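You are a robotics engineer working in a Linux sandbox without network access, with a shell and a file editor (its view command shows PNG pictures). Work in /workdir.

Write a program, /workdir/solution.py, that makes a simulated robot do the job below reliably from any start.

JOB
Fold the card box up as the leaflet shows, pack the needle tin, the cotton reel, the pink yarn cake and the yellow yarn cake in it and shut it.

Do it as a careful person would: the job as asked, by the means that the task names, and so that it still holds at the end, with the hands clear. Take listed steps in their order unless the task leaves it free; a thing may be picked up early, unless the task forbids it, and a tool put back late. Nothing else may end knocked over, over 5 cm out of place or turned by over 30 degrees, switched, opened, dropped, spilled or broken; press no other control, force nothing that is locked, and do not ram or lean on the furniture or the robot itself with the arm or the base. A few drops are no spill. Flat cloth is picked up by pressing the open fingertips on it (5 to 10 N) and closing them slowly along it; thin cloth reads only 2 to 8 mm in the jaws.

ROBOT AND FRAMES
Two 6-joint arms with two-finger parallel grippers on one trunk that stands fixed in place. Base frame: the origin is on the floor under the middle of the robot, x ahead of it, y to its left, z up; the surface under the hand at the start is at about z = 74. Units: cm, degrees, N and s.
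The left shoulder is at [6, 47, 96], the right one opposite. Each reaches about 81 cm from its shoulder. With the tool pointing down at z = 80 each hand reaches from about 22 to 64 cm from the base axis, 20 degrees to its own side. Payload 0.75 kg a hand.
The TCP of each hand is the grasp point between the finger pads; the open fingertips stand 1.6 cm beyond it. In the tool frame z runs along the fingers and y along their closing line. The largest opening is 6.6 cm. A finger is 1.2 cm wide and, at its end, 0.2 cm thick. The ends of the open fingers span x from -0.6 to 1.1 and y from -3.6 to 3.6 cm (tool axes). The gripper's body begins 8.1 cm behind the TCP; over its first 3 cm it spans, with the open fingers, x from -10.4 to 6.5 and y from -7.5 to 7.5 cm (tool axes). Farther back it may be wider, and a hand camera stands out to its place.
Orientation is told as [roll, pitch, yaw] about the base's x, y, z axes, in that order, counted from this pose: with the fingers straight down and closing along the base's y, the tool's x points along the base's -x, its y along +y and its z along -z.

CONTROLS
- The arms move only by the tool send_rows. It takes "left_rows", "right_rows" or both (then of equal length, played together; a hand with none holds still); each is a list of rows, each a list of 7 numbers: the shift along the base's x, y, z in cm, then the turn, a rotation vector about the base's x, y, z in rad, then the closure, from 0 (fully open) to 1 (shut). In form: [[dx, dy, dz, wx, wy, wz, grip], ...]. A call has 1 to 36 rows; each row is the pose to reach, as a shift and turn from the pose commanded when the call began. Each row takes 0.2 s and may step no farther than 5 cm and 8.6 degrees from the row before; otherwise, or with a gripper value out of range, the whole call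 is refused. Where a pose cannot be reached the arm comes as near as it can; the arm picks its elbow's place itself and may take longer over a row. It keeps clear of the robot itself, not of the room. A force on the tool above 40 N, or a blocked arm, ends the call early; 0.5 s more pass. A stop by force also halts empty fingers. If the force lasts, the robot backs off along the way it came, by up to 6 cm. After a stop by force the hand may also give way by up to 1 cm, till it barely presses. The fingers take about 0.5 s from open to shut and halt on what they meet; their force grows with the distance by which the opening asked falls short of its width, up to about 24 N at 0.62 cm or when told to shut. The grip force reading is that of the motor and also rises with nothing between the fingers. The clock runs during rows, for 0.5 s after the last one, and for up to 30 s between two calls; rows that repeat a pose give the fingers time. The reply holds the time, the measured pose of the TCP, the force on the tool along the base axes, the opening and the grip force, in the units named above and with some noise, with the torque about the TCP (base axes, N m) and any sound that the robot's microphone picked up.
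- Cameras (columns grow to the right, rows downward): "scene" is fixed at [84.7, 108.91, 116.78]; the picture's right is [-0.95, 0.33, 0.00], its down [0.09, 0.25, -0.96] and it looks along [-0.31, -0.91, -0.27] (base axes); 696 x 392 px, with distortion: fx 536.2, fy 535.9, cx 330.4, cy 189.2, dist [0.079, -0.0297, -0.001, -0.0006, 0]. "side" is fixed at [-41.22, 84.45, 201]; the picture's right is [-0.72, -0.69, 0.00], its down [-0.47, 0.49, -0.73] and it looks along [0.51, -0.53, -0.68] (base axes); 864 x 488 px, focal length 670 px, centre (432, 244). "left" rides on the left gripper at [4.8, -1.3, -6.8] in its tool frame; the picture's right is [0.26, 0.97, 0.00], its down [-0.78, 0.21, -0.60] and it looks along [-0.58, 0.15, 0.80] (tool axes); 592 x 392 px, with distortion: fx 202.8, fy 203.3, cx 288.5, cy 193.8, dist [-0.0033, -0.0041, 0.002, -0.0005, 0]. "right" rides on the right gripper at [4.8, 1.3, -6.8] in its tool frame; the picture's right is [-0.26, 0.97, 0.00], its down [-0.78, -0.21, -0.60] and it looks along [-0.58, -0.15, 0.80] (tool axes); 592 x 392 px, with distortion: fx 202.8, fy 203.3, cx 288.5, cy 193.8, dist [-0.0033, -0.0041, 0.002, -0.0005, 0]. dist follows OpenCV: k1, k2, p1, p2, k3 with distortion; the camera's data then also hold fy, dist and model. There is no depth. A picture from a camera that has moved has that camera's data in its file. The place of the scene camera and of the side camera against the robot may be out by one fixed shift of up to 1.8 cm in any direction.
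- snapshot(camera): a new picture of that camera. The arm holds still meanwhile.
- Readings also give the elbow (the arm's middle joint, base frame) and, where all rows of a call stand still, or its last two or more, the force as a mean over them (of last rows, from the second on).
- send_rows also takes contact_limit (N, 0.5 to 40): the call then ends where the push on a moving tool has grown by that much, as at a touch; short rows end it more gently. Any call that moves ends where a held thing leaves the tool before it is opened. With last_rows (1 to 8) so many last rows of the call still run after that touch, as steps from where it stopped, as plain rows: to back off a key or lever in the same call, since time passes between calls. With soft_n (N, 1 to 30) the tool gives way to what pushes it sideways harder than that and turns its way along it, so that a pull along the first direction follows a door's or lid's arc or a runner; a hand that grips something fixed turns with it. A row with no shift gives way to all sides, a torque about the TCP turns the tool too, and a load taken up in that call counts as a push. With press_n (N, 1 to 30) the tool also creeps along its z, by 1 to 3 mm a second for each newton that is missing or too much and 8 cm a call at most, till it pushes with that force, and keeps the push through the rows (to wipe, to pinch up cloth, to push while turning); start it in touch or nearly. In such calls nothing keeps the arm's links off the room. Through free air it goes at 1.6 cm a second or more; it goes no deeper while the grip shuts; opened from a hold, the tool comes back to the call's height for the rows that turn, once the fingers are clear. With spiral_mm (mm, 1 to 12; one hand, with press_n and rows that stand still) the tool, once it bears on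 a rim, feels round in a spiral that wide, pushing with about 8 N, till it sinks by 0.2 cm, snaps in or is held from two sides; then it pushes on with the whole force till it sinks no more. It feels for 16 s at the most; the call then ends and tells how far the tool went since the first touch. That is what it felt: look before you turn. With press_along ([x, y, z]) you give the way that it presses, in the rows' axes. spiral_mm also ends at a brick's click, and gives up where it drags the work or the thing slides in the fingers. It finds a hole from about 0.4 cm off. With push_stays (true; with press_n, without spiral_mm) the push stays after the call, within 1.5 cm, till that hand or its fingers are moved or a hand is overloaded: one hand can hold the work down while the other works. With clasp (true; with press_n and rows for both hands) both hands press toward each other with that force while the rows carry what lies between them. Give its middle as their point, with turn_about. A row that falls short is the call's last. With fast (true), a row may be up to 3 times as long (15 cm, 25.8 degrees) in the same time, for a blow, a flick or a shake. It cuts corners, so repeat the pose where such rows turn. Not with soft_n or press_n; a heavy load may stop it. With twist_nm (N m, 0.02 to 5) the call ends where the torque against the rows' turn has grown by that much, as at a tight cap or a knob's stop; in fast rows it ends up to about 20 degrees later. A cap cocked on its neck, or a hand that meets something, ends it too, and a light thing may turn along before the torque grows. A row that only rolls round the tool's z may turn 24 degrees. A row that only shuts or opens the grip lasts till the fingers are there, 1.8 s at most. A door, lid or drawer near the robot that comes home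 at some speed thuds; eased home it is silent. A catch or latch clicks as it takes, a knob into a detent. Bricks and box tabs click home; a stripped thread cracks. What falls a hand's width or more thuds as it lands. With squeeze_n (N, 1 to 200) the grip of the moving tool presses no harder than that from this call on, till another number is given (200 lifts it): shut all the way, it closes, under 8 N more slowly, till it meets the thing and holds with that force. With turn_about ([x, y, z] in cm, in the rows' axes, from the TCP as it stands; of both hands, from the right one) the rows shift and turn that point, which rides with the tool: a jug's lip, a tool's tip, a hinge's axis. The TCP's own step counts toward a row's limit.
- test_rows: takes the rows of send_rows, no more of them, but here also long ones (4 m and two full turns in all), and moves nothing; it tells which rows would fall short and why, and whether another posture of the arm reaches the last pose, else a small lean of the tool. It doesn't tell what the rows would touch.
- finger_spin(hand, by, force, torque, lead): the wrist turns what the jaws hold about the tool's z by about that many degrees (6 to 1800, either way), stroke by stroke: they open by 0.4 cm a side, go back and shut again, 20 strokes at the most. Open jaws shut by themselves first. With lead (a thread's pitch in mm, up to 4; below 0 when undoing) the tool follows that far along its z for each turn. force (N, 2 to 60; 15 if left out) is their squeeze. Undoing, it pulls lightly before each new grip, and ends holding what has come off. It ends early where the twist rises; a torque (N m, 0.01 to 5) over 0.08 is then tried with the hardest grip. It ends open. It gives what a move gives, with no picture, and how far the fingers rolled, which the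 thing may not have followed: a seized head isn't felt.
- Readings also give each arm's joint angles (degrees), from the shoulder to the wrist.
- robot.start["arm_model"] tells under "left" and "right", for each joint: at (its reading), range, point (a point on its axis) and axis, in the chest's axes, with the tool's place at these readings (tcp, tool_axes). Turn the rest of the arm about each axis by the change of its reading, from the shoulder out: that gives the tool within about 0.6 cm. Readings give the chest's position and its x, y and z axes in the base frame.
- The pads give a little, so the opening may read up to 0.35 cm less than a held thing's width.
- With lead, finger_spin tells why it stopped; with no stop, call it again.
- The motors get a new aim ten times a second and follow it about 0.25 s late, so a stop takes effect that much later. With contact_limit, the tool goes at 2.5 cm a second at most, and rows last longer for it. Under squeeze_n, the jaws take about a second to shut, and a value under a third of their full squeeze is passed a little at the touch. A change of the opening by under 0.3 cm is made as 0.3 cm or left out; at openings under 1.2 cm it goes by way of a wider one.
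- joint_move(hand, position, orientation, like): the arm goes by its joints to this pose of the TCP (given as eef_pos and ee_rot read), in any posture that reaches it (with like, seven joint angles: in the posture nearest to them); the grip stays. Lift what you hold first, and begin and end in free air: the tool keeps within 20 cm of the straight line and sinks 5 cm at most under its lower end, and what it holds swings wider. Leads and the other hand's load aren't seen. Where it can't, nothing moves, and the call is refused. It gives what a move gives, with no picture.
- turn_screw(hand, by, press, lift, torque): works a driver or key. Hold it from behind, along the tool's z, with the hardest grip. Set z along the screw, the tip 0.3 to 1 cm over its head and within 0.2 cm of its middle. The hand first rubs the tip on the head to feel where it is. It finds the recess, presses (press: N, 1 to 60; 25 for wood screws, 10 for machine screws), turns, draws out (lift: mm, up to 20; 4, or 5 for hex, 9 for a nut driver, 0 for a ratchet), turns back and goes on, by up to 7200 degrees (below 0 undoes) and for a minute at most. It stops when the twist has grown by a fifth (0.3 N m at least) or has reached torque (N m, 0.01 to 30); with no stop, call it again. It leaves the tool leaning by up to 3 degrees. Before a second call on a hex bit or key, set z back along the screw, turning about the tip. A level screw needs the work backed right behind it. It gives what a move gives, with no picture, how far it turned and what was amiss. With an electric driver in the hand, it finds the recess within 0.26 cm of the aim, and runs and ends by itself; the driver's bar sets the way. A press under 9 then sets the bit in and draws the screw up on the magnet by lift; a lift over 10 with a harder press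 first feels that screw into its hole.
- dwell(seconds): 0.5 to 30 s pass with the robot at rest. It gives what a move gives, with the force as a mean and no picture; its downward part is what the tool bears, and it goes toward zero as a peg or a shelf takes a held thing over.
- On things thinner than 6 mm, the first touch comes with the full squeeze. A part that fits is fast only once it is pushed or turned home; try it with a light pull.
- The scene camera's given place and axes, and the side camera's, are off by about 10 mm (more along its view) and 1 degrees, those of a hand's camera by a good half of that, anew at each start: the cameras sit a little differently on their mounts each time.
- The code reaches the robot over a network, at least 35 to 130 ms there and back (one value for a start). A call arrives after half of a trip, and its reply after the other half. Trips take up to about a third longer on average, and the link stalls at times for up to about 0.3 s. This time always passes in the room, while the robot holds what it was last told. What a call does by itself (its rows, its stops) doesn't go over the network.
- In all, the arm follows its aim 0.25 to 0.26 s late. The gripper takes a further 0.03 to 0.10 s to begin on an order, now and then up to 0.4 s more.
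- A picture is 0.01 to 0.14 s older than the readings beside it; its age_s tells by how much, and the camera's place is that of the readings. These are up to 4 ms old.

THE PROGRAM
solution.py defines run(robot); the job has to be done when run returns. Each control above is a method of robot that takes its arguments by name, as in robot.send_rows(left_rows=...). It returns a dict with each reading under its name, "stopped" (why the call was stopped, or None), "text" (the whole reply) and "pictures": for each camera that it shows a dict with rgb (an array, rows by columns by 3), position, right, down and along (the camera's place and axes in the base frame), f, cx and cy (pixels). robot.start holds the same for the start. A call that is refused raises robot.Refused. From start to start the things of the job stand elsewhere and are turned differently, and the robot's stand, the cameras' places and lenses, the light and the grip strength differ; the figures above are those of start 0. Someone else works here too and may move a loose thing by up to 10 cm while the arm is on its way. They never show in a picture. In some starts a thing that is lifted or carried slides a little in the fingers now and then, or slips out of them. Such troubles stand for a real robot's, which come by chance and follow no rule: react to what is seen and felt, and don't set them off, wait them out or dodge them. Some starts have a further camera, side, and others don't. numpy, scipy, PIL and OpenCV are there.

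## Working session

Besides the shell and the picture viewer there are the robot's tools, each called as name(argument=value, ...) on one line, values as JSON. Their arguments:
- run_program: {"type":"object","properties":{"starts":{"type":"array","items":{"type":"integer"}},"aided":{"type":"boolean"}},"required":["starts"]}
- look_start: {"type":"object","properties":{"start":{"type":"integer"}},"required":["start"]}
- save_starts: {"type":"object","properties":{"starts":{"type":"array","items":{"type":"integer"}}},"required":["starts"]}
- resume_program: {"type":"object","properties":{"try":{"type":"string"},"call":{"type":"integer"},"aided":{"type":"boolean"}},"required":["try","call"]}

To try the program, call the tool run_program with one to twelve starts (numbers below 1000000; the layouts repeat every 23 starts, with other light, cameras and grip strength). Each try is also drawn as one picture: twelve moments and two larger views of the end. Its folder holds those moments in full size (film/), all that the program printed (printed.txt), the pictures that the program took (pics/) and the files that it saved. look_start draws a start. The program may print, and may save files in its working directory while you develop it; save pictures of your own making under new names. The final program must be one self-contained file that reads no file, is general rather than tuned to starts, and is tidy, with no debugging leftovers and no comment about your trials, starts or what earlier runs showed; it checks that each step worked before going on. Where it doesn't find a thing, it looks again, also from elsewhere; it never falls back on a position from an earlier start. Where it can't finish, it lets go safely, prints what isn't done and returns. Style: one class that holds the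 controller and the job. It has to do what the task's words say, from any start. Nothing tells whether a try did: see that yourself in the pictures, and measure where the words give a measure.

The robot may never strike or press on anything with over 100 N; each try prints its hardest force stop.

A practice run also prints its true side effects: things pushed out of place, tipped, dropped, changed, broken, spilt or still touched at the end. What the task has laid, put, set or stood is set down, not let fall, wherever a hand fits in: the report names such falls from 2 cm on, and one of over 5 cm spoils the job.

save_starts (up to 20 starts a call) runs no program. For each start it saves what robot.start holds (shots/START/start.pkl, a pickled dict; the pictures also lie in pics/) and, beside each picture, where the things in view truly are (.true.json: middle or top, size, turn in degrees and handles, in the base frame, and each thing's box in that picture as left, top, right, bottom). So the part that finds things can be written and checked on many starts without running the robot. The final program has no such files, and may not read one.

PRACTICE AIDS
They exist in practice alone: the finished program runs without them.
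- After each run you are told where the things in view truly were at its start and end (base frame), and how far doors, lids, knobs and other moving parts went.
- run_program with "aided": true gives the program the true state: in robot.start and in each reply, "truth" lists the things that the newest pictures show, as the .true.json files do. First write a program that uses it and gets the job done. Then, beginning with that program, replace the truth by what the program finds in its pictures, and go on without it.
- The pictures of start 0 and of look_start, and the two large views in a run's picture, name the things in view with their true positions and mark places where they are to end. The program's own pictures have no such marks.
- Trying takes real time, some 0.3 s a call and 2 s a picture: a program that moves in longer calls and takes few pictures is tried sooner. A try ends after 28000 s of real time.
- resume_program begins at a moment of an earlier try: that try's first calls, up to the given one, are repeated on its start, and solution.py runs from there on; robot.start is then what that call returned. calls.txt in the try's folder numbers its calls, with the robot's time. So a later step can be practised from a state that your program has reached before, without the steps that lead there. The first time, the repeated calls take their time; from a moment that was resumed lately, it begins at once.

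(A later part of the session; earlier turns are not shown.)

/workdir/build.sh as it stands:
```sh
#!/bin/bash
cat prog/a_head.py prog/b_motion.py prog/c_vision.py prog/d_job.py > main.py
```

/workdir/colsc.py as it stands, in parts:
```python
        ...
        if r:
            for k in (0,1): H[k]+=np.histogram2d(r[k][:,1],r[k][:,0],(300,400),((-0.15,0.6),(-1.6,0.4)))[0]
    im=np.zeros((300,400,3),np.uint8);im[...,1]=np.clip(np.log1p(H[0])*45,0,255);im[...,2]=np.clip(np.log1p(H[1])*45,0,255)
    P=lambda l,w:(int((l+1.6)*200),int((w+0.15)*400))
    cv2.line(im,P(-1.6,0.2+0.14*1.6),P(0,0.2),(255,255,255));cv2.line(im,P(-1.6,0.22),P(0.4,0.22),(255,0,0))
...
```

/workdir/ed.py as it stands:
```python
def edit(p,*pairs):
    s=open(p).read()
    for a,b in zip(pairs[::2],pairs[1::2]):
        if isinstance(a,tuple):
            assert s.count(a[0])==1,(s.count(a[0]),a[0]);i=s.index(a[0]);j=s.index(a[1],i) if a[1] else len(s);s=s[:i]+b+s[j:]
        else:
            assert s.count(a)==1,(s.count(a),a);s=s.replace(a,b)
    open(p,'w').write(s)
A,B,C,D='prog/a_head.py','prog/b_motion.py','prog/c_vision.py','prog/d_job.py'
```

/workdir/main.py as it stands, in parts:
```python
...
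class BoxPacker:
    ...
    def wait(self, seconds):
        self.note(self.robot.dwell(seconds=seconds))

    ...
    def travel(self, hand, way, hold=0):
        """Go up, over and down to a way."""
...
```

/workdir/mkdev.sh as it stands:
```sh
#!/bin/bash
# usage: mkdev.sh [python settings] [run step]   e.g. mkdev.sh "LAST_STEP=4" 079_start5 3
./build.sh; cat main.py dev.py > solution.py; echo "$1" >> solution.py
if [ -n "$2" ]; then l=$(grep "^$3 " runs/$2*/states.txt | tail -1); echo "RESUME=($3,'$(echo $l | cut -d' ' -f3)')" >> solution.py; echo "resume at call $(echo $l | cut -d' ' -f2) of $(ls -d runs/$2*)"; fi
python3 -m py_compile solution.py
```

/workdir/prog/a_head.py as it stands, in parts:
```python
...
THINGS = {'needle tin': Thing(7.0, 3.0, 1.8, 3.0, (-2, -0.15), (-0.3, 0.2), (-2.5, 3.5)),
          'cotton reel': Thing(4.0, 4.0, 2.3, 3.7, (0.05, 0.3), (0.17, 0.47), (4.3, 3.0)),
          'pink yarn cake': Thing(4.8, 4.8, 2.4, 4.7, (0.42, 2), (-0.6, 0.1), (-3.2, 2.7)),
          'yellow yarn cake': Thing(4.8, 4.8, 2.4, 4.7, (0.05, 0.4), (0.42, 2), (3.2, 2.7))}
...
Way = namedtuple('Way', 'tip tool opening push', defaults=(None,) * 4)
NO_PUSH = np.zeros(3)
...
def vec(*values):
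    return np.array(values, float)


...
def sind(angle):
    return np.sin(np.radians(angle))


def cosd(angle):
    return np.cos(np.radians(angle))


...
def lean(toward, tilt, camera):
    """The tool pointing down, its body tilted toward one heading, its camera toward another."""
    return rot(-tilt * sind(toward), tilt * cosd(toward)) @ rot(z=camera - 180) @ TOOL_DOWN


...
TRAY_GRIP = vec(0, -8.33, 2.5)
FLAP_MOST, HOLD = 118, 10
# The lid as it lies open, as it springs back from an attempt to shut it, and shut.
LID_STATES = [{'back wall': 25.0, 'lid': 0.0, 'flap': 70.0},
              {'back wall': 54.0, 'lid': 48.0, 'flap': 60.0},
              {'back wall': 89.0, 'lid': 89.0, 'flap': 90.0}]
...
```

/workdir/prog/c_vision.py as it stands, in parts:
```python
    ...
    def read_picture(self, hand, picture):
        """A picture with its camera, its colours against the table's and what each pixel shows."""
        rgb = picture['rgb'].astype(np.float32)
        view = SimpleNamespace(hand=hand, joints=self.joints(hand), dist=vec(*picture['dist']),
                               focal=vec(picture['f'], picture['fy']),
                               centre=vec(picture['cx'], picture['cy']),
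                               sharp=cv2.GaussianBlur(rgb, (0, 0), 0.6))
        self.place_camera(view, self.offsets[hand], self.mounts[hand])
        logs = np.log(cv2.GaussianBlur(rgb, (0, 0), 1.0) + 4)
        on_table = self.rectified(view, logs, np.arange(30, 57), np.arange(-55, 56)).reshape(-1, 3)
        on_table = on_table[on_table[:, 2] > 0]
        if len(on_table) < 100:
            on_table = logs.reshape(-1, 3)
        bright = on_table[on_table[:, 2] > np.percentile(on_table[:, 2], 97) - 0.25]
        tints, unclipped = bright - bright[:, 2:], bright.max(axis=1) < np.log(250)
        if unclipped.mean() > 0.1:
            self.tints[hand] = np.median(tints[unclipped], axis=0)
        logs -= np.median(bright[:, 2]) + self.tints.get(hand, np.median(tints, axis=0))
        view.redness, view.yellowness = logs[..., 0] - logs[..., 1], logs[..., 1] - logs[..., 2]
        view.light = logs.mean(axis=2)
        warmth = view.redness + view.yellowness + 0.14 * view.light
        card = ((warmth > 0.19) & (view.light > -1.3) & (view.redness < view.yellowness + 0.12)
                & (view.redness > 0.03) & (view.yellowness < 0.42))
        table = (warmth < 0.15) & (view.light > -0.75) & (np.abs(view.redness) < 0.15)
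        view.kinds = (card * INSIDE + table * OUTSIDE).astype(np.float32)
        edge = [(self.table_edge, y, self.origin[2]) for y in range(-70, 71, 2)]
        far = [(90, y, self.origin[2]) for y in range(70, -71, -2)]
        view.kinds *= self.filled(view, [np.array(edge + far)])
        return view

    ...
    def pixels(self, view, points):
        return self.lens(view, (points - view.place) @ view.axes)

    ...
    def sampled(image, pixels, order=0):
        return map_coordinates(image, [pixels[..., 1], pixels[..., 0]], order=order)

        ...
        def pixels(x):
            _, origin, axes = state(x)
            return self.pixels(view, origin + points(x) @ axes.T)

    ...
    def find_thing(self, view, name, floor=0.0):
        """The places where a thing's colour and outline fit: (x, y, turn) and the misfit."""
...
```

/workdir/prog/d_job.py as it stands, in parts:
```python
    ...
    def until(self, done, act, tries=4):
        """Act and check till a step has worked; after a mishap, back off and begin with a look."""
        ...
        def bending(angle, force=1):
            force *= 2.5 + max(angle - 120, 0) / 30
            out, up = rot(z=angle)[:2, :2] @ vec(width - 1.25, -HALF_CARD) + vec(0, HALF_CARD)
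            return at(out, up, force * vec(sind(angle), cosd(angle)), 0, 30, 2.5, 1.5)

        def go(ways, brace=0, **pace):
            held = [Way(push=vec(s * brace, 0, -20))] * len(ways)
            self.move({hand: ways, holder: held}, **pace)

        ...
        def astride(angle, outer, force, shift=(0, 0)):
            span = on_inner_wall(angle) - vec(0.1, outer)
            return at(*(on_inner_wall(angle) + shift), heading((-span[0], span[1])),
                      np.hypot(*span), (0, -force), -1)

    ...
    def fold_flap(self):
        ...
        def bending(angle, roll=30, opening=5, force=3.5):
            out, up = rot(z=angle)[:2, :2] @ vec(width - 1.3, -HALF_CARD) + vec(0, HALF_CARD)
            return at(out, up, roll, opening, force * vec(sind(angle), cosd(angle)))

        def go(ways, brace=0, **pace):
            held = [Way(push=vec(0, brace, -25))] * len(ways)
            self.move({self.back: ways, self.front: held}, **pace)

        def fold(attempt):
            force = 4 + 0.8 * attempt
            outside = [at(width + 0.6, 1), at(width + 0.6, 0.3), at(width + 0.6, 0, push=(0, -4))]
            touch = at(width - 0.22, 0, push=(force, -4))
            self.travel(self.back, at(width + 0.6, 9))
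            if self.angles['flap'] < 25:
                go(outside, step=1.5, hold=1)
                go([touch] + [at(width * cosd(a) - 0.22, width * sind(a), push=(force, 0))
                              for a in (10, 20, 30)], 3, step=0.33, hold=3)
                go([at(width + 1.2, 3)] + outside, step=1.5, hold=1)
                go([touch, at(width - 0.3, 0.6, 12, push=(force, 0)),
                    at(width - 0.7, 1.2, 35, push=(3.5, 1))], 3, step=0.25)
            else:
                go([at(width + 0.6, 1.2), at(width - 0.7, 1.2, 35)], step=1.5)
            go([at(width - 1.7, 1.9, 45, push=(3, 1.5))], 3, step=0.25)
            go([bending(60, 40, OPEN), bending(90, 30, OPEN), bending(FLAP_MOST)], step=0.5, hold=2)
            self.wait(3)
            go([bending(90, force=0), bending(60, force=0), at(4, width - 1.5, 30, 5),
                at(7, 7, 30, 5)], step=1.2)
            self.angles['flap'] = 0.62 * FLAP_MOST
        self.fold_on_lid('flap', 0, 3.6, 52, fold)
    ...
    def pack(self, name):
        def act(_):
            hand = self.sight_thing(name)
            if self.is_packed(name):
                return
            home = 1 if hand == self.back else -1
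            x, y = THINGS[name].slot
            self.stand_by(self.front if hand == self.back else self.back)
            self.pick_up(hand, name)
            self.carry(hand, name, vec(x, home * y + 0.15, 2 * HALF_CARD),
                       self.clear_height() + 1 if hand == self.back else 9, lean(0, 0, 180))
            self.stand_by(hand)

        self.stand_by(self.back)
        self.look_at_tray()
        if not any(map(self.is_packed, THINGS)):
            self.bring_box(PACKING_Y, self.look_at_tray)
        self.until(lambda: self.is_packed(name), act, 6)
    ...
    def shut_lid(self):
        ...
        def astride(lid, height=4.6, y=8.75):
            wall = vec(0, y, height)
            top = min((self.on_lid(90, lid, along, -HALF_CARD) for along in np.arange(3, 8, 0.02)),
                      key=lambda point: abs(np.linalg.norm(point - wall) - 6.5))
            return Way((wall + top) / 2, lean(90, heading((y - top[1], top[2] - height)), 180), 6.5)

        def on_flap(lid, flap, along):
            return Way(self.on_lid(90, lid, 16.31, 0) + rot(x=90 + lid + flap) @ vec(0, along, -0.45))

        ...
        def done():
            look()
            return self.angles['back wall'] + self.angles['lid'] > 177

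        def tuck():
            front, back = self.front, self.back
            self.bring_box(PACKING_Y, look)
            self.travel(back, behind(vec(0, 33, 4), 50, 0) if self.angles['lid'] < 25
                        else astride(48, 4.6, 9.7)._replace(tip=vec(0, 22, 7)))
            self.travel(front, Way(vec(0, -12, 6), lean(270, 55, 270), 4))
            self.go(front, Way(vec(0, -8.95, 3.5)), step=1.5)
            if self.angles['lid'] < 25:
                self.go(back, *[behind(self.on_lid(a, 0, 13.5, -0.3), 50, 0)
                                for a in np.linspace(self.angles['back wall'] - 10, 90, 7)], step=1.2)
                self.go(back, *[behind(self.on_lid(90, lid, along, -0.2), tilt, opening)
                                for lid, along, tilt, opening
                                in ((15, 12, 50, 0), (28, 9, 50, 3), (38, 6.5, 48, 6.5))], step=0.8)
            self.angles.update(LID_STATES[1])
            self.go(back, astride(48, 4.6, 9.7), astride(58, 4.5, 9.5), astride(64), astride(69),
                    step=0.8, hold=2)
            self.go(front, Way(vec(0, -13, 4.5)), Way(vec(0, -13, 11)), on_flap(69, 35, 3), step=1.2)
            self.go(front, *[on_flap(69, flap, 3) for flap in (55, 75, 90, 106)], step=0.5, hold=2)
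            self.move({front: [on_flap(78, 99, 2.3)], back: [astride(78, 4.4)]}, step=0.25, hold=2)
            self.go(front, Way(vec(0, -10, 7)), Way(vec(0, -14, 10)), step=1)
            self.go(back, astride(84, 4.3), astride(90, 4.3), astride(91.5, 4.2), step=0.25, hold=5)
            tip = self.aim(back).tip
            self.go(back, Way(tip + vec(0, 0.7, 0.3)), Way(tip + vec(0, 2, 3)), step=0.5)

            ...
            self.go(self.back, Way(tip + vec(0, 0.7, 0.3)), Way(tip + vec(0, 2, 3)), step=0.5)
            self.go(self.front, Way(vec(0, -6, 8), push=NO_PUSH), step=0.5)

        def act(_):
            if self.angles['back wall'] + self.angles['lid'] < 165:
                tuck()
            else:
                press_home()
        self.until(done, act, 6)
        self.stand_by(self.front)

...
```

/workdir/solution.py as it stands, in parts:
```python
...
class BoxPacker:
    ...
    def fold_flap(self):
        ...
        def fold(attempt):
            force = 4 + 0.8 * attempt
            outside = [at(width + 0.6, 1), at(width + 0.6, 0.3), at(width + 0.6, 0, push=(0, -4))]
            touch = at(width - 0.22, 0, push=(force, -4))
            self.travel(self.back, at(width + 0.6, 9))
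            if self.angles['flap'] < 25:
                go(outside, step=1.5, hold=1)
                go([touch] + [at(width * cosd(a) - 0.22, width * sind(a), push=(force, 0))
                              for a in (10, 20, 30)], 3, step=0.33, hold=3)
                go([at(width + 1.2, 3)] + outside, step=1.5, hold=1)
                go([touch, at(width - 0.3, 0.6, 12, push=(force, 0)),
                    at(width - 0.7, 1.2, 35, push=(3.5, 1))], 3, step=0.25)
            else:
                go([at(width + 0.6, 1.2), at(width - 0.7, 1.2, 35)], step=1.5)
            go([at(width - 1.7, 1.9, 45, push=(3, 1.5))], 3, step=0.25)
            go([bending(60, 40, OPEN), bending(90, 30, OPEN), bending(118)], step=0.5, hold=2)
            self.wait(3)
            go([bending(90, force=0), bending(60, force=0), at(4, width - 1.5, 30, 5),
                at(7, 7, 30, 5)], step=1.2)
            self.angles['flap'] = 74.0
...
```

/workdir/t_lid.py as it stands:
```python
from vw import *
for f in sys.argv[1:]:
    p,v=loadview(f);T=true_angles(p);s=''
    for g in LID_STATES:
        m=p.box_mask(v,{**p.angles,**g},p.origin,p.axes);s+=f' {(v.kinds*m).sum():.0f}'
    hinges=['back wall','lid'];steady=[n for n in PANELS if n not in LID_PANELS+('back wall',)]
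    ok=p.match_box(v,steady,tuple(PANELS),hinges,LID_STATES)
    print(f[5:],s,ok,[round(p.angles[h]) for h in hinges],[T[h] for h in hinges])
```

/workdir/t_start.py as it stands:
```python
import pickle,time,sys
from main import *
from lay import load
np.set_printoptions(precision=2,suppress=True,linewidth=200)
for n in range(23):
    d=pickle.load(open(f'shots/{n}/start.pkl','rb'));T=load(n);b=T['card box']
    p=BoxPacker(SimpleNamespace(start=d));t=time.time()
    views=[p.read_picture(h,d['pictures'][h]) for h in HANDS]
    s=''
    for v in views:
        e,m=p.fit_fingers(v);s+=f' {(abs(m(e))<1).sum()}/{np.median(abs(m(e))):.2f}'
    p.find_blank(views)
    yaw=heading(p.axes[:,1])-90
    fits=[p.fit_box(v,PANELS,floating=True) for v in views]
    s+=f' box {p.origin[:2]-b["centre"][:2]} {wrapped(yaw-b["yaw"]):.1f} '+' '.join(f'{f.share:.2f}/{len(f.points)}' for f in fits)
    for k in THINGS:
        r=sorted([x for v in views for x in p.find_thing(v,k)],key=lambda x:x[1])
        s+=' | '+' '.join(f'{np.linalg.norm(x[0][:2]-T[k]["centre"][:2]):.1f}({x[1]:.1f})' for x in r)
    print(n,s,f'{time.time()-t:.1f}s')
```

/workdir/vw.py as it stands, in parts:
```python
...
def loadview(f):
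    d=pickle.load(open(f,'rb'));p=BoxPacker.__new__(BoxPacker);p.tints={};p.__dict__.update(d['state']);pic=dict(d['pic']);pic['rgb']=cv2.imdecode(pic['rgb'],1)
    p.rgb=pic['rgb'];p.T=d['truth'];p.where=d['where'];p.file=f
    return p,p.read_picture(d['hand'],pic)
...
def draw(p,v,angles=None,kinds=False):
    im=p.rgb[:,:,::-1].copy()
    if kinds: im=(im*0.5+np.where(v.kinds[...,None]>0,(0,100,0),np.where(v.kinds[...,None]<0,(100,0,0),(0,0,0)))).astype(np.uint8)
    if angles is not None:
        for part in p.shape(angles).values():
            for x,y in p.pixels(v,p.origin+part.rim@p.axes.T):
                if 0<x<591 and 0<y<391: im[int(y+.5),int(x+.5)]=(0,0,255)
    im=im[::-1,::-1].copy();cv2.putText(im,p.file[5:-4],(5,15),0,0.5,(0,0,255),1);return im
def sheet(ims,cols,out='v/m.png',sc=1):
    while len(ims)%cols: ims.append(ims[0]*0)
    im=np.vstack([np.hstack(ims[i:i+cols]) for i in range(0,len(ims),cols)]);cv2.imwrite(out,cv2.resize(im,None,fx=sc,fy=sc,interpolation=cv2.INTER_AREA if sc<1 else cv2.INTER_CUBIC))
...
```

View /workdir/v/m.png

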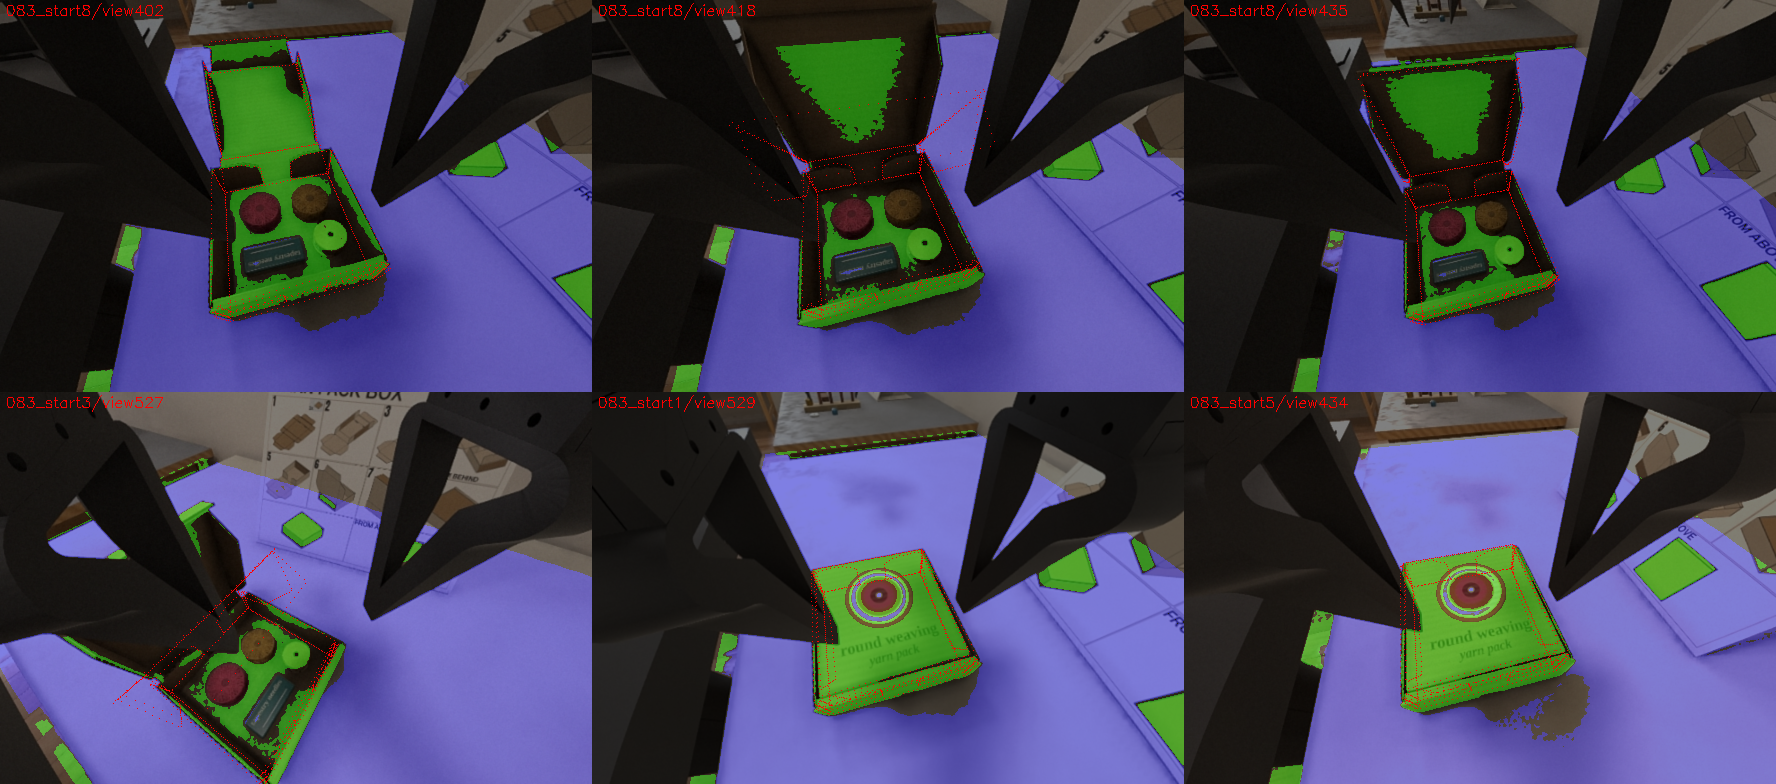

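```bash
cd /workdir && sed -e 's/((-0.15,0.6),(-1.6,0.4))/((-0.15,0.75),(-3.2,0.4))/' -e 's/(int((l+1.6)\*200),int((w+0.15)\*400))/(int((l+3.2)*111),int((w+0.15)*333))/' -e 's/near&=~dark&.*$/near=(cv2.dilate(m,np.ones((61,61)))==0)\&(v.light<-1.2);near[:200]=0/' colsc.py > colsc2.py && python3 colsc2.py runs/083_start8 runs/083_start3 runs/083_start2 runs/083_start9
```

```text
(no output)
```

View /workdir/v/m.png

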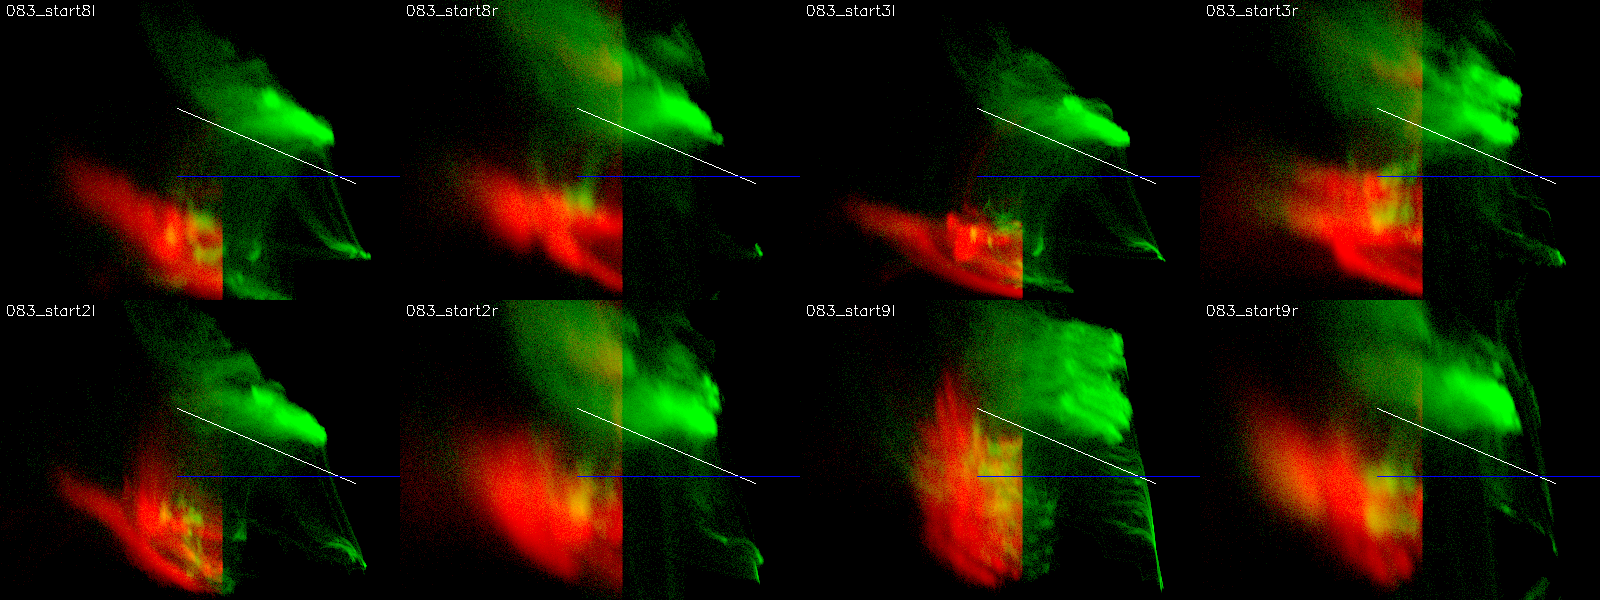

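```bash
cd /workdir && python3 - <<'E'
from ed import *
edit(C, ("        card = ((warmth", "        table = "), "        card = (warmth > 0.19) & (view.light > -2.2)\n")
E
./build.sh; python3 t_lid.py runs/083_start8/view{402,418,435}.pkl runs/083_start3/view{508,523,525,527}.pkl runs/083_start1/view529.pkl runs/083_start5/view434.pkl runs/083_start9/view511.pkl runs/083_start2/view{487,502}.pkl; python3 t_start.py | cut -c1-70 | awk '{printf "%s; ", $0} NR%2==0 {print ""}'; ./mkdev.sh "MAX_MISHAPS=2" 083_start8 16
```

```text
083_start8/view402.pkl  28183 21005 17917 True [28, -1] [24.6, -1.7]
083_start8/view418.pkl  27581 33011 16539 True [51, 47] [81.3, 47.8]
083_start8/view435.pkl  22809 26078 13215 True [52, 45] [50.9, 47.8]
083_start3/view508.pkl  24910 18680 15414 True [23, 1] [24.4, -1.5]
083_start3/view523.pkl  26397 32192 15682 True [50, 48] [79.3, 47.7]
083_start3/view525.pkl  26405 32262 15692 True [50, 48] [79.3, 47.7]
083_start3/view527.pkl  12233 16572 12211 True [50, 47] [79.3, 47.7]
083_start1/view529.pkl  7618 1493 17246 True [89, 91] [90.1, 91.3]
083_start5/view434.pkl  8138 1150 18650 True [86, 88] [90.3, 89.8]
083_start9/view511.pkl  8969 1294 20218 True [87, 88] [87.5, 90.4]
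083_start2/view487.pkl  27122 20692 17561 True [26, -3] [24.0, -1.3]
083_start2/view502.pkl  28002 33725 17189 True [53, 46] [80.7, 48.3]
0  78/0.07 77/0.06 box [-0.43 -0.61] -0.2 1.00/185 0.97/126 | 1.1(0.8); 1  77/0.10 78/0.08 box [-0.39 -0.15] 0.2 1.00/223 0.95/96 | 0.4(0.9) |; 
2  78/0.06 77/0.08 box [ 0.56 -0.16] 2.6 1.00/156 1.00/173 | 2.0(0.9) ; 3  78/0.08 78/0.08 box [0.51 0.07] 1.3 1.00/214 0.99/177 | 1.7(0.9) 1.; 
4  77/0.06 76/0.09 box [ 0.23 -1.09] 0.5 1.00/223 1.00/159 | 1.5(0.8) ; 5  78/0.09 77/0.07 box [ 0.02 -0.2 ] 0.9 1.00/207 0.99/144 | 0.6(0.7) ; 
6  77/0.06 77/0.05 box [-0.1   0.24] -0.4 1.00/163 0.99/215 |  |  | 0.; 7  78/0.08 77/0.06 box [ 0.09 -0.19] 0.2 1.00/129 0.91/222 | 0.2(0.7) ; 
8  77/0.10 77/0.09 box [0.63 0.17] 2.5 1.00/141 0.98/109 | 1.8(0.5) | ; 9  76/0.07 77/0.09 box [-0.11 -0.1 ] -0.0 0.96/78 0.97/183 | 0.3(1.1) ; 
10  77/0.07 78/0.06 box [-0.58  0.97] 2.5 1.00/65 1.00/173 | 1.2(0.8) ; 11  79/0.06 78/0.07 box [ 0.9  -0.21] 0.9 1.00/131 0.98/137 | 1.3(0.7); 
12  78/0.06 77/0.06 box [-0.2   0.09] 1.1 0.92/147 0.99/121 | 0.3(0.8); 13  77/0.06 78/0.07 box [-0.35  0.3 ] 0.6 1.00/211 0.99/166 |  |  |  |; 
14  78/0.10 76/0.07 box [ 0.11 -0.02] -0.8 0.91/157 1.00/143 | 1.1(1.0; 15  78/0.07 78/0.07 box [-0.28 -0.61] -1.6 0.84/188 0.96/118 | 1.5(0.7; 
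16  78/0.05 78/0.09 box [0.23 0.05] 0.8 0.99/195 0.99/91 | 0.8(0.5) | ; 17  78/0.06 78/0.07 box [-0.45 -0.71] -1.3 0.98/192 1.00/179 | 1.5(0.8; 
18  78/0.06 77/0.07 box [-0.43  0.24] -0.2 1.00/171 0.96/108 | 1.0(1.0; 19  77/0.08 78/0.07 box [0.15 0.52] 1.3 0.94/216 1.00/177 | 1.0(0.7) |; 
20  78/0.09 77/0.07 box [ 0.33 -0.42] 0.6 0.96/109 0.99/184 | 1.1(0.9); 21  77/0.06 73/0.08 box [0.49 0.65] 0.7 0.99/118 0.99/167 |  | 0.9(0.6; 
22  78/0.08 77/0.07 box [0.14 0.06] 1.4 0.99/185 1.00/220 | 0.8(1.3) |; resume at call 400 of runs/083_start8
```

resume_program(try="083_start8", call=400, aided=true)

```text
start 8: the program ran to its end; ended at 1057 s after 94 calls; force stops 0; side effects: none; picture: runs/085_start8/film.png
truly, at the start (base frame, cm): card box middle [37.1, -7.4, 74.1], turned 3.0 degrees; needle tin middle [38.4, -37.9, 74.9], turned -144.0 degrees; card box inside top [37.1, -7.2, 74.3], turned 3.0 degrees; cotton reel middle [26.9, -43.0, 75.1], turned -108.0 degrees; pink yarn cake middle [34.9, 33.6, 75.2], turned -70.0 degrees; yellow yarn cake middle [40.0, 47.9, 75.2], turned 56.0 degrees; card box inner wall middle [38.0, -24.6, 74.1], turned to -0.0 degrees (shut 90.0, open 0.0); card box wall top middle [37.9, -21.7, 74.1], turned to -0.0 degrees (shut 90.0, open 0.0); card box right front ear middle [48.5, -18.1, 74.1], turned to -0.0 degrees (shut 90.0, open 0.0); card box front wall middle [37.7, -18.7, 74.1], turned to -0.0 degrees (shut 90.0, open 0.0); card box lid middle [36.0, 14.7, 74.1], turned to 0.0 degrees (shut 90.0, open 0.0); card box left lid wing middle [26.2, 14.5, 74.1], turned to 0.0 degrees (shut 90.0, open 0.0); card box back wall middle [36.5, 3.9, 74.1], turned to -0.0 degrees (shut 90.0, open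 0.0); card box left back ear middle [25.7, 3.3, 74.1], turned to 0.0 degrees (shut 90.0, open 0.0); card box lid flap middle [35.4, 25.0, 74.1], turned to 0.0 degrees (shut 90.0, open 0.0); card box right lid wing middle [45.7, 15.6, 74.1], turned to 0.0 degrees (shut 90.0, open 0.0)
truly, at the end (base frame, cm): card box middle [38.6, -2.7, 74.1], turned -1.0 degrees; needle tin middle [36.1, -6.7, 75.2], turned 179.0 degrees; card box inside top [38.6, -2.5, 74.3], turned -1.0 degrees; cotton reel middle [43.2, -6.4, 75.4], turned -120.0 degrees; pink yarn cake middle [35.6, -0.2, 75.5], turned -58.0 degrees; yellow yarn cake middle [42.3, -0.2, 75.5], turned 54.0 degrees; card box wall top middle [38.5, -11.0, 79.5], turned to 82.1 degrees (shut 90.0, open 0.0); card box front wall middle [38.5, -11.3, 76.8], turned to 89.5 degrees (shut 90.0, open 0.0); card box inner wall middle [38.5, -10.6, 76.9], turned to 97.1 degrees (shut 90.0, open 0.0); card box lid flap middle [38.5, -10.2, 76.8], turned to 86.1 degrees (shut 90.0, open 0.0); card box right front ear middle [43.7, -11.1, 76.8], turned to 89.6 degrees (shut 90.0, open 0.0); card box left front ear middle [33.2, -10.9, 76.8], turned to 89.6 degrees (shut 90.0, open 0.0); card box lid middle [38.6, -2.0, 79.2], turned to 93.7 degrees (shut 90.0, open 0.0); card box right lid wing middle [46.1, -2.4, 77.2], turned to 95.3 degrees (shut 90.0, open 0.0); card box left lid wing middle [31.1, -2.1, 77.2], turned to 93.7 degrees (shut 90.0, open 0.0); card box right side middle [46.8, -2.8, 76.8], turned to 89.8 degrees (shut 90.0, open 0.0)
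truly, parts that move: card box inner wall turns from 90 (shut) to 0 (open) degrees: -0 at the start, -0 to 110 on the way, 97.1 at the end; card box wall top turns from 90 (shut) to 0 (open) degrees: -0 at the start, -0.1 to 97.5 on the way, 82.1 at the end; card box right front ear turns from 90 (shut) to 0 (open) degrees: -0 at the start, -50.5 to 155.4 on the way, 89.6 at the end; card box front wall turns from 90 (shut) to 0 (open) degrees: -0 at the start, -0.1 to 90.5 on the way, 89.5 at the end; card box lid turns from 90 (shut) to 0 (open) degrees: 0 at the start, -1.9 to 94.6 on the way, 93.7 at the end; card box left lid wing turns from 90 (shut) to 0 (open) degrees: 0 at the start, 0 to 158.6 on the way, 93.7 at the end; card box back wall turns from 90 (shut) to 0 (open) degrees: -0 at the start, -0.5 to 90.5 on the way, 87.7 at the end; card box left back ear turns from 90 (shut) to 0 (open) degrees: 0 at the start, -21.8 to 156.2 on the way, 89.5 at the end
[490] MISHAP run:1472 | f:1569 | shut_lid:1447 | until:759 it did not work in several tries
Not done, as it did not work in several tries: shut the lid
t=1057 front wall=89.5 wall top=82.1 inner wall=97.1 back wall=87.7 lid=93.7 flap=86.1 side+1=89.8 front ear+1=89.6 back ear+1=89.5 wing+1=95.3 side-1=89.7 front ear-1=89.6 back ear-1=89.5 wing-1=93.7
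```

```bash
cd /workdir; cat runs/085*/log.txt | grep -v "travel\|stand_by" | sed -e 's/<until:[0-9]*//' -e 's/<act:[0-9]*//' -e 's/ sig \[[^]]*\]//' | cut -c1-200 | head -50
```

```text
[400 826s] STEP 16 shut the lid
[402 828s] LOOK ok=True share 0.84 n=158 box [37.43 -0.81 73.93] err [ 0.43 -0.51] yaw 0.6 err 0.6 back wall 27±2.6/24.6 lid 1±4.3/-1.7
[406 837s] grip_tray:929<pull_tray:935  R[ 0.  -8.5  2.5] d[ 0.  -0.1  0. ] F[2. 2. 6.] o0.85    
[407 838s] pull_tray:936<bring_box:903  R[ 2.  -7.6  2.5] d[-0.2 -0.   0. ] F[-10.  -9.   3.] o0.85    
[408 839s] pull_tray:938<bring_box:903  R[ 2.1 -7.6  2.5] d[-0.1 -0.1 -0. ] F[-8. -9.  3.] o2.63    
[413 848s] LOOK ok=True share 0.76 n=146 box [39.37 -0.33 73.93] err [ 0.37 -0.43] yaw 0.8 err 0.8 back wall 27±2.5/24.8 lid 1±4.4/-1.9
[416 857s] tuck:1414  L[ 0.1 32.9  4. ] d[ 0.1 -0.1  0. ] F[-3.  1.  5.] o0.0 R[-0.  -8.9  3.5] d[-0.   0.1 -0. ] F[-5. -5.  5.] o4.0    
[417 864s] tuck:1416  R[ 0.  -8.8  3.5] d[ 0.   0.2 -0. ] F[-4. -3.  5.] o4.0 lid=7.2   
[418 868s] tuck:1418  L[0.2 6.8 8.7] d[ 0.2 -0.2  0.4] F[ 2. -2.  6.] o6.59 R[ 0.1 -8.7  3.5] d[0.1 0.2 0. ] F[-3. -3.  3.] o4.0 back wall=90.5 lid=38.3 back ear+1=90.0   
[419 870s] tuck:1422  L[0.4 6.2 6.3] d[0.4 0.3 0.1] F[-8. 10.  3.] o6.55 R[ 0.1 -8.7  3.5] d[ 0.1  0.2 -0. ] F[-3. -3.  3.] o4.0 lid=68.6   
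[420 874s] tuck:1424  L[0.3 6.  6.3] d[0.3 0.1 0.1] F[-5.  7.  3.] o6.55 R[-0.  -9.6 11. ] d[-0. -0. -0.] F[-5. -6.  3.] o4.0    
[421 876s] tuck:1425  L[0.2 5.9 6.3] d[ 0.2 -0.   0.2] F[-3.  4.  2.] o6.55 R[ 0.3 -7.5  8.4] d[ 0.3 -0.2  0.1] F[-6. -7.  4.] o4.0 flap=97.6   
[422 879s] tuck:1426  L[0.3 5.8 5.8] d[0.3 0.1 0.2] F[-6.  8.  4.] o6.55 R[ 0.1 -7.8  6.6] d[0.1 0.  0.1] F[1. 1. 5.] o4.0 lid=75.9   
[423 881s] tuck:1427  L[0.3 5.8 5.9] d[0.3 0.1 0.3] F[-6.  6.  4.] o6.55 R[  0.1 -13.9  10. ] d[0.1 0.1 0. ] F[ 6.  5. -6.] o4.0    
[424 884s] tuck:1428  L[0.3 5.7 5.2] d[0.3 0.1 0.4] F[-7. 11.  4.] o6.55 R[  0. -14.  10.] d[0. 0. 0.] F[ 6.  4. -6.] o4.0 lid=87.9 flap=92.1   
[425 886s] tuck:1430  L[-0.1  7.5  7.9] d[-0.1 -0.1  0.1] F[  8. -10.  -3.] o6.55 R[  0.  -14.   10.1] d[0.  0.  0.1] F[ 5.  4. -6.] o4.0    
[430 896s] LOOK ok=True share 0.84 n=211 box [39.26 -0.46 73.93] err [ 0.46 -0.26] yaw -0.1 err -1.1 back wall 86±0.7/90.0 lid 90±1.0/88.4
[433 904s] press_home:1435  L[0.2 5.7 5.1] d[0.2 0.1 0.3] F[-8. 11.  4.] o6.55 R[-0.  -5.9  8. ] d[-0.   0.1  0. ] F[1. 1. 4.] o4.03    
[434 906s] press_home:1436  L[0.1 5.6 5. ] d[0.1 0.  0.2] F[-6.  9.  2.] o6.55 R[-0.1 -6.   5.3] d[-0.1  0.  -0.2] F[2. 3. 6.] o4.03 lid=91.9 flap=88.4   
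[435 917s] wait:353<press_home:1437  L[0.2 5.6 5. ] d[ 0.2 -0.   0.2] F[-4.  6.  3.] o6.59 R[-0.1 -6.   5.3] d[-0.1 -0.  -0.2] F[2. 2. 7.] o4.03    
[436 919s] press_home:1439  L[-0.2  7.3  8. ] d[-0.2 -0.3  0.2] F[  9. -10.  -3.] o6.55 R[-0.1 -6.   5.3] d[-0.1 -0.  -0.2] F[2. 1. 7.] o4.03    
[437 921s] press_home:1440  L[-0.2  7.4  8. ] d[-0.2 -0.2  0.2] F[  8. -10.  -3.] o6.55 R[-0.  -5.9  8. ] d[-0.   0.1 -0. ] F[-0. -0. -6.] o4.03 back wall=87.7 flap=86.9   
[442 928s] LOOK ok=True share 0.93 n=178 box [39.2  -1.03 73.93] err [ 0.4  -0.63] yaw -0.2 err -1.2 back wall 82±0.8/87.7 lid 94±0.9/92.8
[445 936s] press_home:1435  L[0.3 5.7 5.1] d[0.3 0.1 0.3] F[-8. 11.  4.] o6.55 R[-0.2 -6.   7.9] d[-0.2 -0.  -0.1] F[1. 2. 4.] o4.03 flap=88.3   
[446 938s] press_home:1436  L[0.2 5.6 4.9] d[0.2 0.  0.1] F[-7.  9.  3.] o6.55 R[-0.1 -6.1  5.3] d[-0.1 -0.1 -0.2] F[-1. -1.  6.] o4.0 back wall=88.8 lid=93.5 flap=86.5   
[447 948s] wait:353<press_home:1437  L[0.2 5.6 4.9] d[0.2 0.  0.1] F[-3.  6.  3.] o6.59 R[-0.1 -6.1  5.3] d[-0.1 -0.1 -0.2] F[-1. -1.  6.] o4.0    
[448 950s] press_home:1439  L[-0.   7.5  7.9] d[-0.  -0.1  0.1] F[  8. -10.  -3.] o6.55 R[-0.1 -6.1  5.3] d[-0.1 -0.1 -0.2] F[ 0. -1.  6.] o4.0    
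[449 952s] press_home:1440  L[-0.1  7.5  7.9] d[-0.1 -0.   0.1] F[  9. -10.  -4.] o6.55 R[ 0.  -6.   8.2] d[ 0.  -0.   0.2] F[ 0. -0. -6.] o4.03 back wall=87.7   
[454 959s] LOOK ok=True share 0.93 n=183 box [39.2  -1.52 73.93] err [ 0.4  -0.52] yaw -1.0 err -1.0 back wall 81±0.8/87.7 lid 95±0.9/93.4
[457 967s] press_home:1435  L[0.2 5.6 5.1] d[0.2 0.1 0.3] F[-8. 11.  3.] o6.55 R[ 0.1 -6.   8.1] d[ 0.1 -0.   0.1] F[2. 0. 4.] o4.0 lid=92.3 flap=87.5   
[458 969s] press_home:1436  L[0.2 5.6 5. ] d[0.2 0.1 0.2] F[-7.  9.  3.] o6.55 R[-0.  -6.1  5.4] d[-0.  -0.1 -0.1] F[3. 2. 5.] o4.0 lid=94.4 flap=85.5   
[459 980s] wait:353<press_home:1437  L[0.2 5.6 4.9] d[0.2 0.  0.1] F[-7.  8.  2.] o6.59 R[-0.  -6.2  5.3] d[-0.  -0.2 -0.2] F[2. 1. 6.] o4.0    
[460 982s] press_home:1439  L[-0.1  7.4  8. ] d[-0.1 -0.1  0.2] F[ 10. -10.  -3.] o6.55 R[ 0.  -6.1  5.3] d[ 0.  -0.1 -0.2] F[2. 1. 6.] o4.0    
[461 983s] press_home:1440  L[-0.1  7.5  8. ] d[-0.1 -0.1  0.2] F[  9. -11.  -4.] o6.55 R[ 0.  -5.9  8.1] d[0.  0.1 0.1] F[ 1. -0. -6.] o4.0    
[466 990s] LOOK ok=True share 0.91 n=178 box [39.07 -2.12 73.93] err [ 0.37 -0.62] yaw -1.3 err -1.3 back wall 82±0.8/87.7 lid 94±0.9/93.9
[469 998s] press_home:1435  L[0.2 5.7 4.9] d[0.2 0.1 0.1] F[-9. 10.  1.] o6.55 R[ 0.2 -5.9  7.9] d[ 0.2  0.1 -0.1] F[1. 1. 4.] o4.0 lid=92.7 flap=87.1   
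[470 1000s] press_home:1436  L[0.2 5.7 5. ] d[0.2 0.1 0.2] F[-8. 10.  2.] o6.55 R[-0.1 -6.1  5.3] d[-0.1 -0.1 -0.2] F[-0. -2.  7.] o4.0 lid=94.5 flap=85.3   
[471 1011s] wait:353<press_home:1437  L[0.2 5.5 5. ] d[ 0.2 -0.   0.2] F[-4.  7.  3.] o6.59 R[-0.1 -6.1  5.3] d[-0.1 -0.1 -0.2] F[-0. -2.  7.] o4.0    
[472 1013s] press_home:1439  L[0.1 7.4 7.9] d[ 0.1 -0.2  0.1] F[ 10. -10.  -4.] o6.55 R[-0.1 -6.1  5.3] d[-0.1 -0.1 -0.2] F[ 0. -1.  6.] o4.0    
[473 1014s] press_home:1440  L[-0.   7.5  7.9] d[-0.  -0.1  0. ] F[  9. -10.  -4.] o6.55 R[-0.1 -5.8  8.1] d[-0.1  0.2  0.1] F[ 1.  0. -6.] o4.0    
[478 1022s] LOOK ok=True share 0.92 n=182 box [39.1  -2.73 73.93] err [ 0.5  -0.53] yaw -2.3 err -1.3 back wall 81±0.8/87.8 lid 95±0.9/94.3
[481 1029s] press_home:1435  L[0.2 5.7 4.9] d[0.2 0.2 0.1] F[-8. 10.  2.] o6.55 R[-0.1 -6.   8. ] d[-0.1  0.  -0. ] F[0. 1. 3.] o4.0 lid=93.2 flap=86.6   
[482 1031s] press_home:1436  L[0.2 5.6 5. ] d[0.2 0.1 0.1] F[-7.  9.  3.] o6.55 R[-0.1 -6.1  5.3] d[-0.1 -0.1 -0.2] F[-1. -2.  5.] o4.0    
[483 1042s] wait:353<press_home:1437  L[0.2 5.6 4.9] d[0.2 0.  0.1] F[-6.  7.  4.] o6.59 R[-0.  -6.1  5.3] d[-0.  -0.1 -0.2] F[-1. -0.  6.] o4.0    
[484 1044s] press_home:1439  L[0.  7.4 8. ] d[ 0.  -0.1  0.1] F[  9. -11.  -4.] o6.55 R[-0.  -6.1  5.3] d[-0.  -0.1 -0.2] F[-0. -1.  5.] o4.0    
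[485 1046s] press_home:1440  L[0.1 7.5 8. ] d[ 0.1 -0.   0.2] F[  8. -10.  -3.] o6.55 R[ 0.  -5.9  8.1] d[0.  0.1 0.1] F[ 1.  1. -7.] o4.0    
[490 1053s] LOOK ok=True share 0.93 n=186 box [38.99 -3.22 73.93] err [ 0.39 -0.52] yaw -2.6 err -1.6 back wall 81±0.8/87.7 lid 95±0.9/93.7
[490 1053s] MISHAP run:1472 | f:1569 | shut_lid:1447 | until:759 it did not work in several tries
[491 1054s] back_off:388<back_off:1563     
[492 1055s] back_off:390<back_off:1563     
```

```bash
cd /workdir && python3 - <<'E'
from ed import *
edit(D, "for flap in (55, 75, 90, 106)]", "for flap in (55, 75, 95, 114)]", "on_flap(78, 99, 2.3)", "on_flap(78, 110, 2.3)",
"self.angles['lid'] > 177", "self.angles['lid'] > 171",
("            self.go(back, astride(84, 4.3), astride(90, 4.3)", "        self.until(done, act, 6)"),
'''
        def act(_):
            leaving = astride(91.5, 4.2).tip + vec(0, 2, 3)
            if self.angles['back wall'] + self.angles['lid'] < 155:
                tuck()
            else:
                self.travel(self.back, astride(84, 4.3)._replace(tip=leaving))
                self.travel(self.front, Way(vec(0, -14, 10), lean(270, 55, 270), 4))
            self.go(self.back, astride(84, 4.3), astride(90, 4.3), astride(91.5, 4.2), step=0.25)
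            self.angles.update(LID_STATES[2])
            self.go(self.front, Way(vec(0, -6, 9), lean(270, 30, 270)))
            self.go(self.front, Way(vec(0, -6, 5.5)), Way(push=vec(0, 0, -6)), step=0.5)
            self.wait(15)
            self.go(self.back, Way(leaving - vec(0, 1.3, 2.7)), Way(leaving), step=0.5)
            self.go(self.front, Way(vec(0, -6, 8), push=NO_PUSH), step=0.5)
''', "bending(FLAP_MOST)", "bending(118)", "0.62 * FLAP_MOST", "73.0")
edit(A, "FLAP_MOST, HOLD = 118, 10\n", "")
E
./build.sh; cat > t_in.py <<'E'
from vw import *
ims=[]
for f in sys.argv[1:]:
    p,v=loadview(f);s=''
    for k in THINGS:
        r=p.find_thing(v,k,0.28);t=p.T[k]['centre']
        px=p.pixels(v,vec(t[0],t[1],p.origin[2]+0.28+THINGS[k].height)+np.array([(cosd(a),sind(a),0) for a in range(0,360,20)])*1.0)
        s+=f' | {k[:4]} '+' '.join(f'{np.linalg.norm(x[0][:2]-t[:2]):.1f}({x[1]:.1f})' for x in r)+' '+str(np.array([np.median(p.sampled(i,px)) for i in (v.redness,v.yellowness,v.light)]))
    print(f[5:-4],s);ims.append(draw(p,v)[130:350,170:430])
sheet(ims,4,sc=1.5)
E
python3 t_in.py runs/083_start1/view514.pkl runs/083_start2/view487.pkl runs/083_start3/view508.pkl runs/083_start5/view419.pkl runs/083_start8/view402.pkl runs/083_start9/view496.pkl runs/081_start0/view426.pkl runs/081_start6/view402.pkl
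```

```text
083_start1/view514  | need  [-0.39 -0.03 -0.65] | cott  [ 0.21  0.36 -0.53] | pink 0.4(0.8) [ 0.88 -0.28 -0.58] | yell  [ 0.26  0.68 -0.7 ]
083_start2/view487  | need  [-0.36 -0.05 -0.65] | cott  [ 0.21  0.33 -0.68] | pink  [ 0.85 -0.29 -0.64] | yell  [ 0.24  0.66 -0.74]
083_start3/view508  | need  [-0.38 -0.04 -0.7 ] | cott  [ 0.19  0.33 -0.6 ] | pink  [ 0.85 -0.3  -0.69] | yell  [ 0.22  0.62 -0.63]
083_start5/view419  | need  [-0.36 -0.06 -0.59] | cott  [ 0.19  0.33 -0.48] | pink  [ 0.84 -0.3  -0.61] | yell  [ 0.22  0.62 -0.62]
083_start8/view402  | need  [-0.39 -0.04 -0.69] | cott  [ 0.22  0.37 -0.6 ] | pink  [ 0.88 -0.3  -0.66] | yell  [ 0.25  0.68 -0.72]
083_start9/view496  | need  [-0.23 -0.04 -0.39] | cott  [ 0.22  0.34 -0.46] | pink 0.5(1.1) [ 0.88 -0.29 -0.57] | yell 0.2(1.2) [ 0.26  0.69 -0.56]
081_start0/view426  | need  [-0.45 -0.02 -0.72] | cott  [ 0.23  0.39 -0.65] | pink  [ 0.86 -0.29 -0.59] | yell  [ 0.27  0.69 -0.83]
081_start6/view402  | need  [-0.54 -0.06 -0.61] | cott  [ 0.19  0.34 -0.29] | pink  [ 0.85 -0.32 -0.5 ] | yell  [ 0.21  0.64 -0.47]
```

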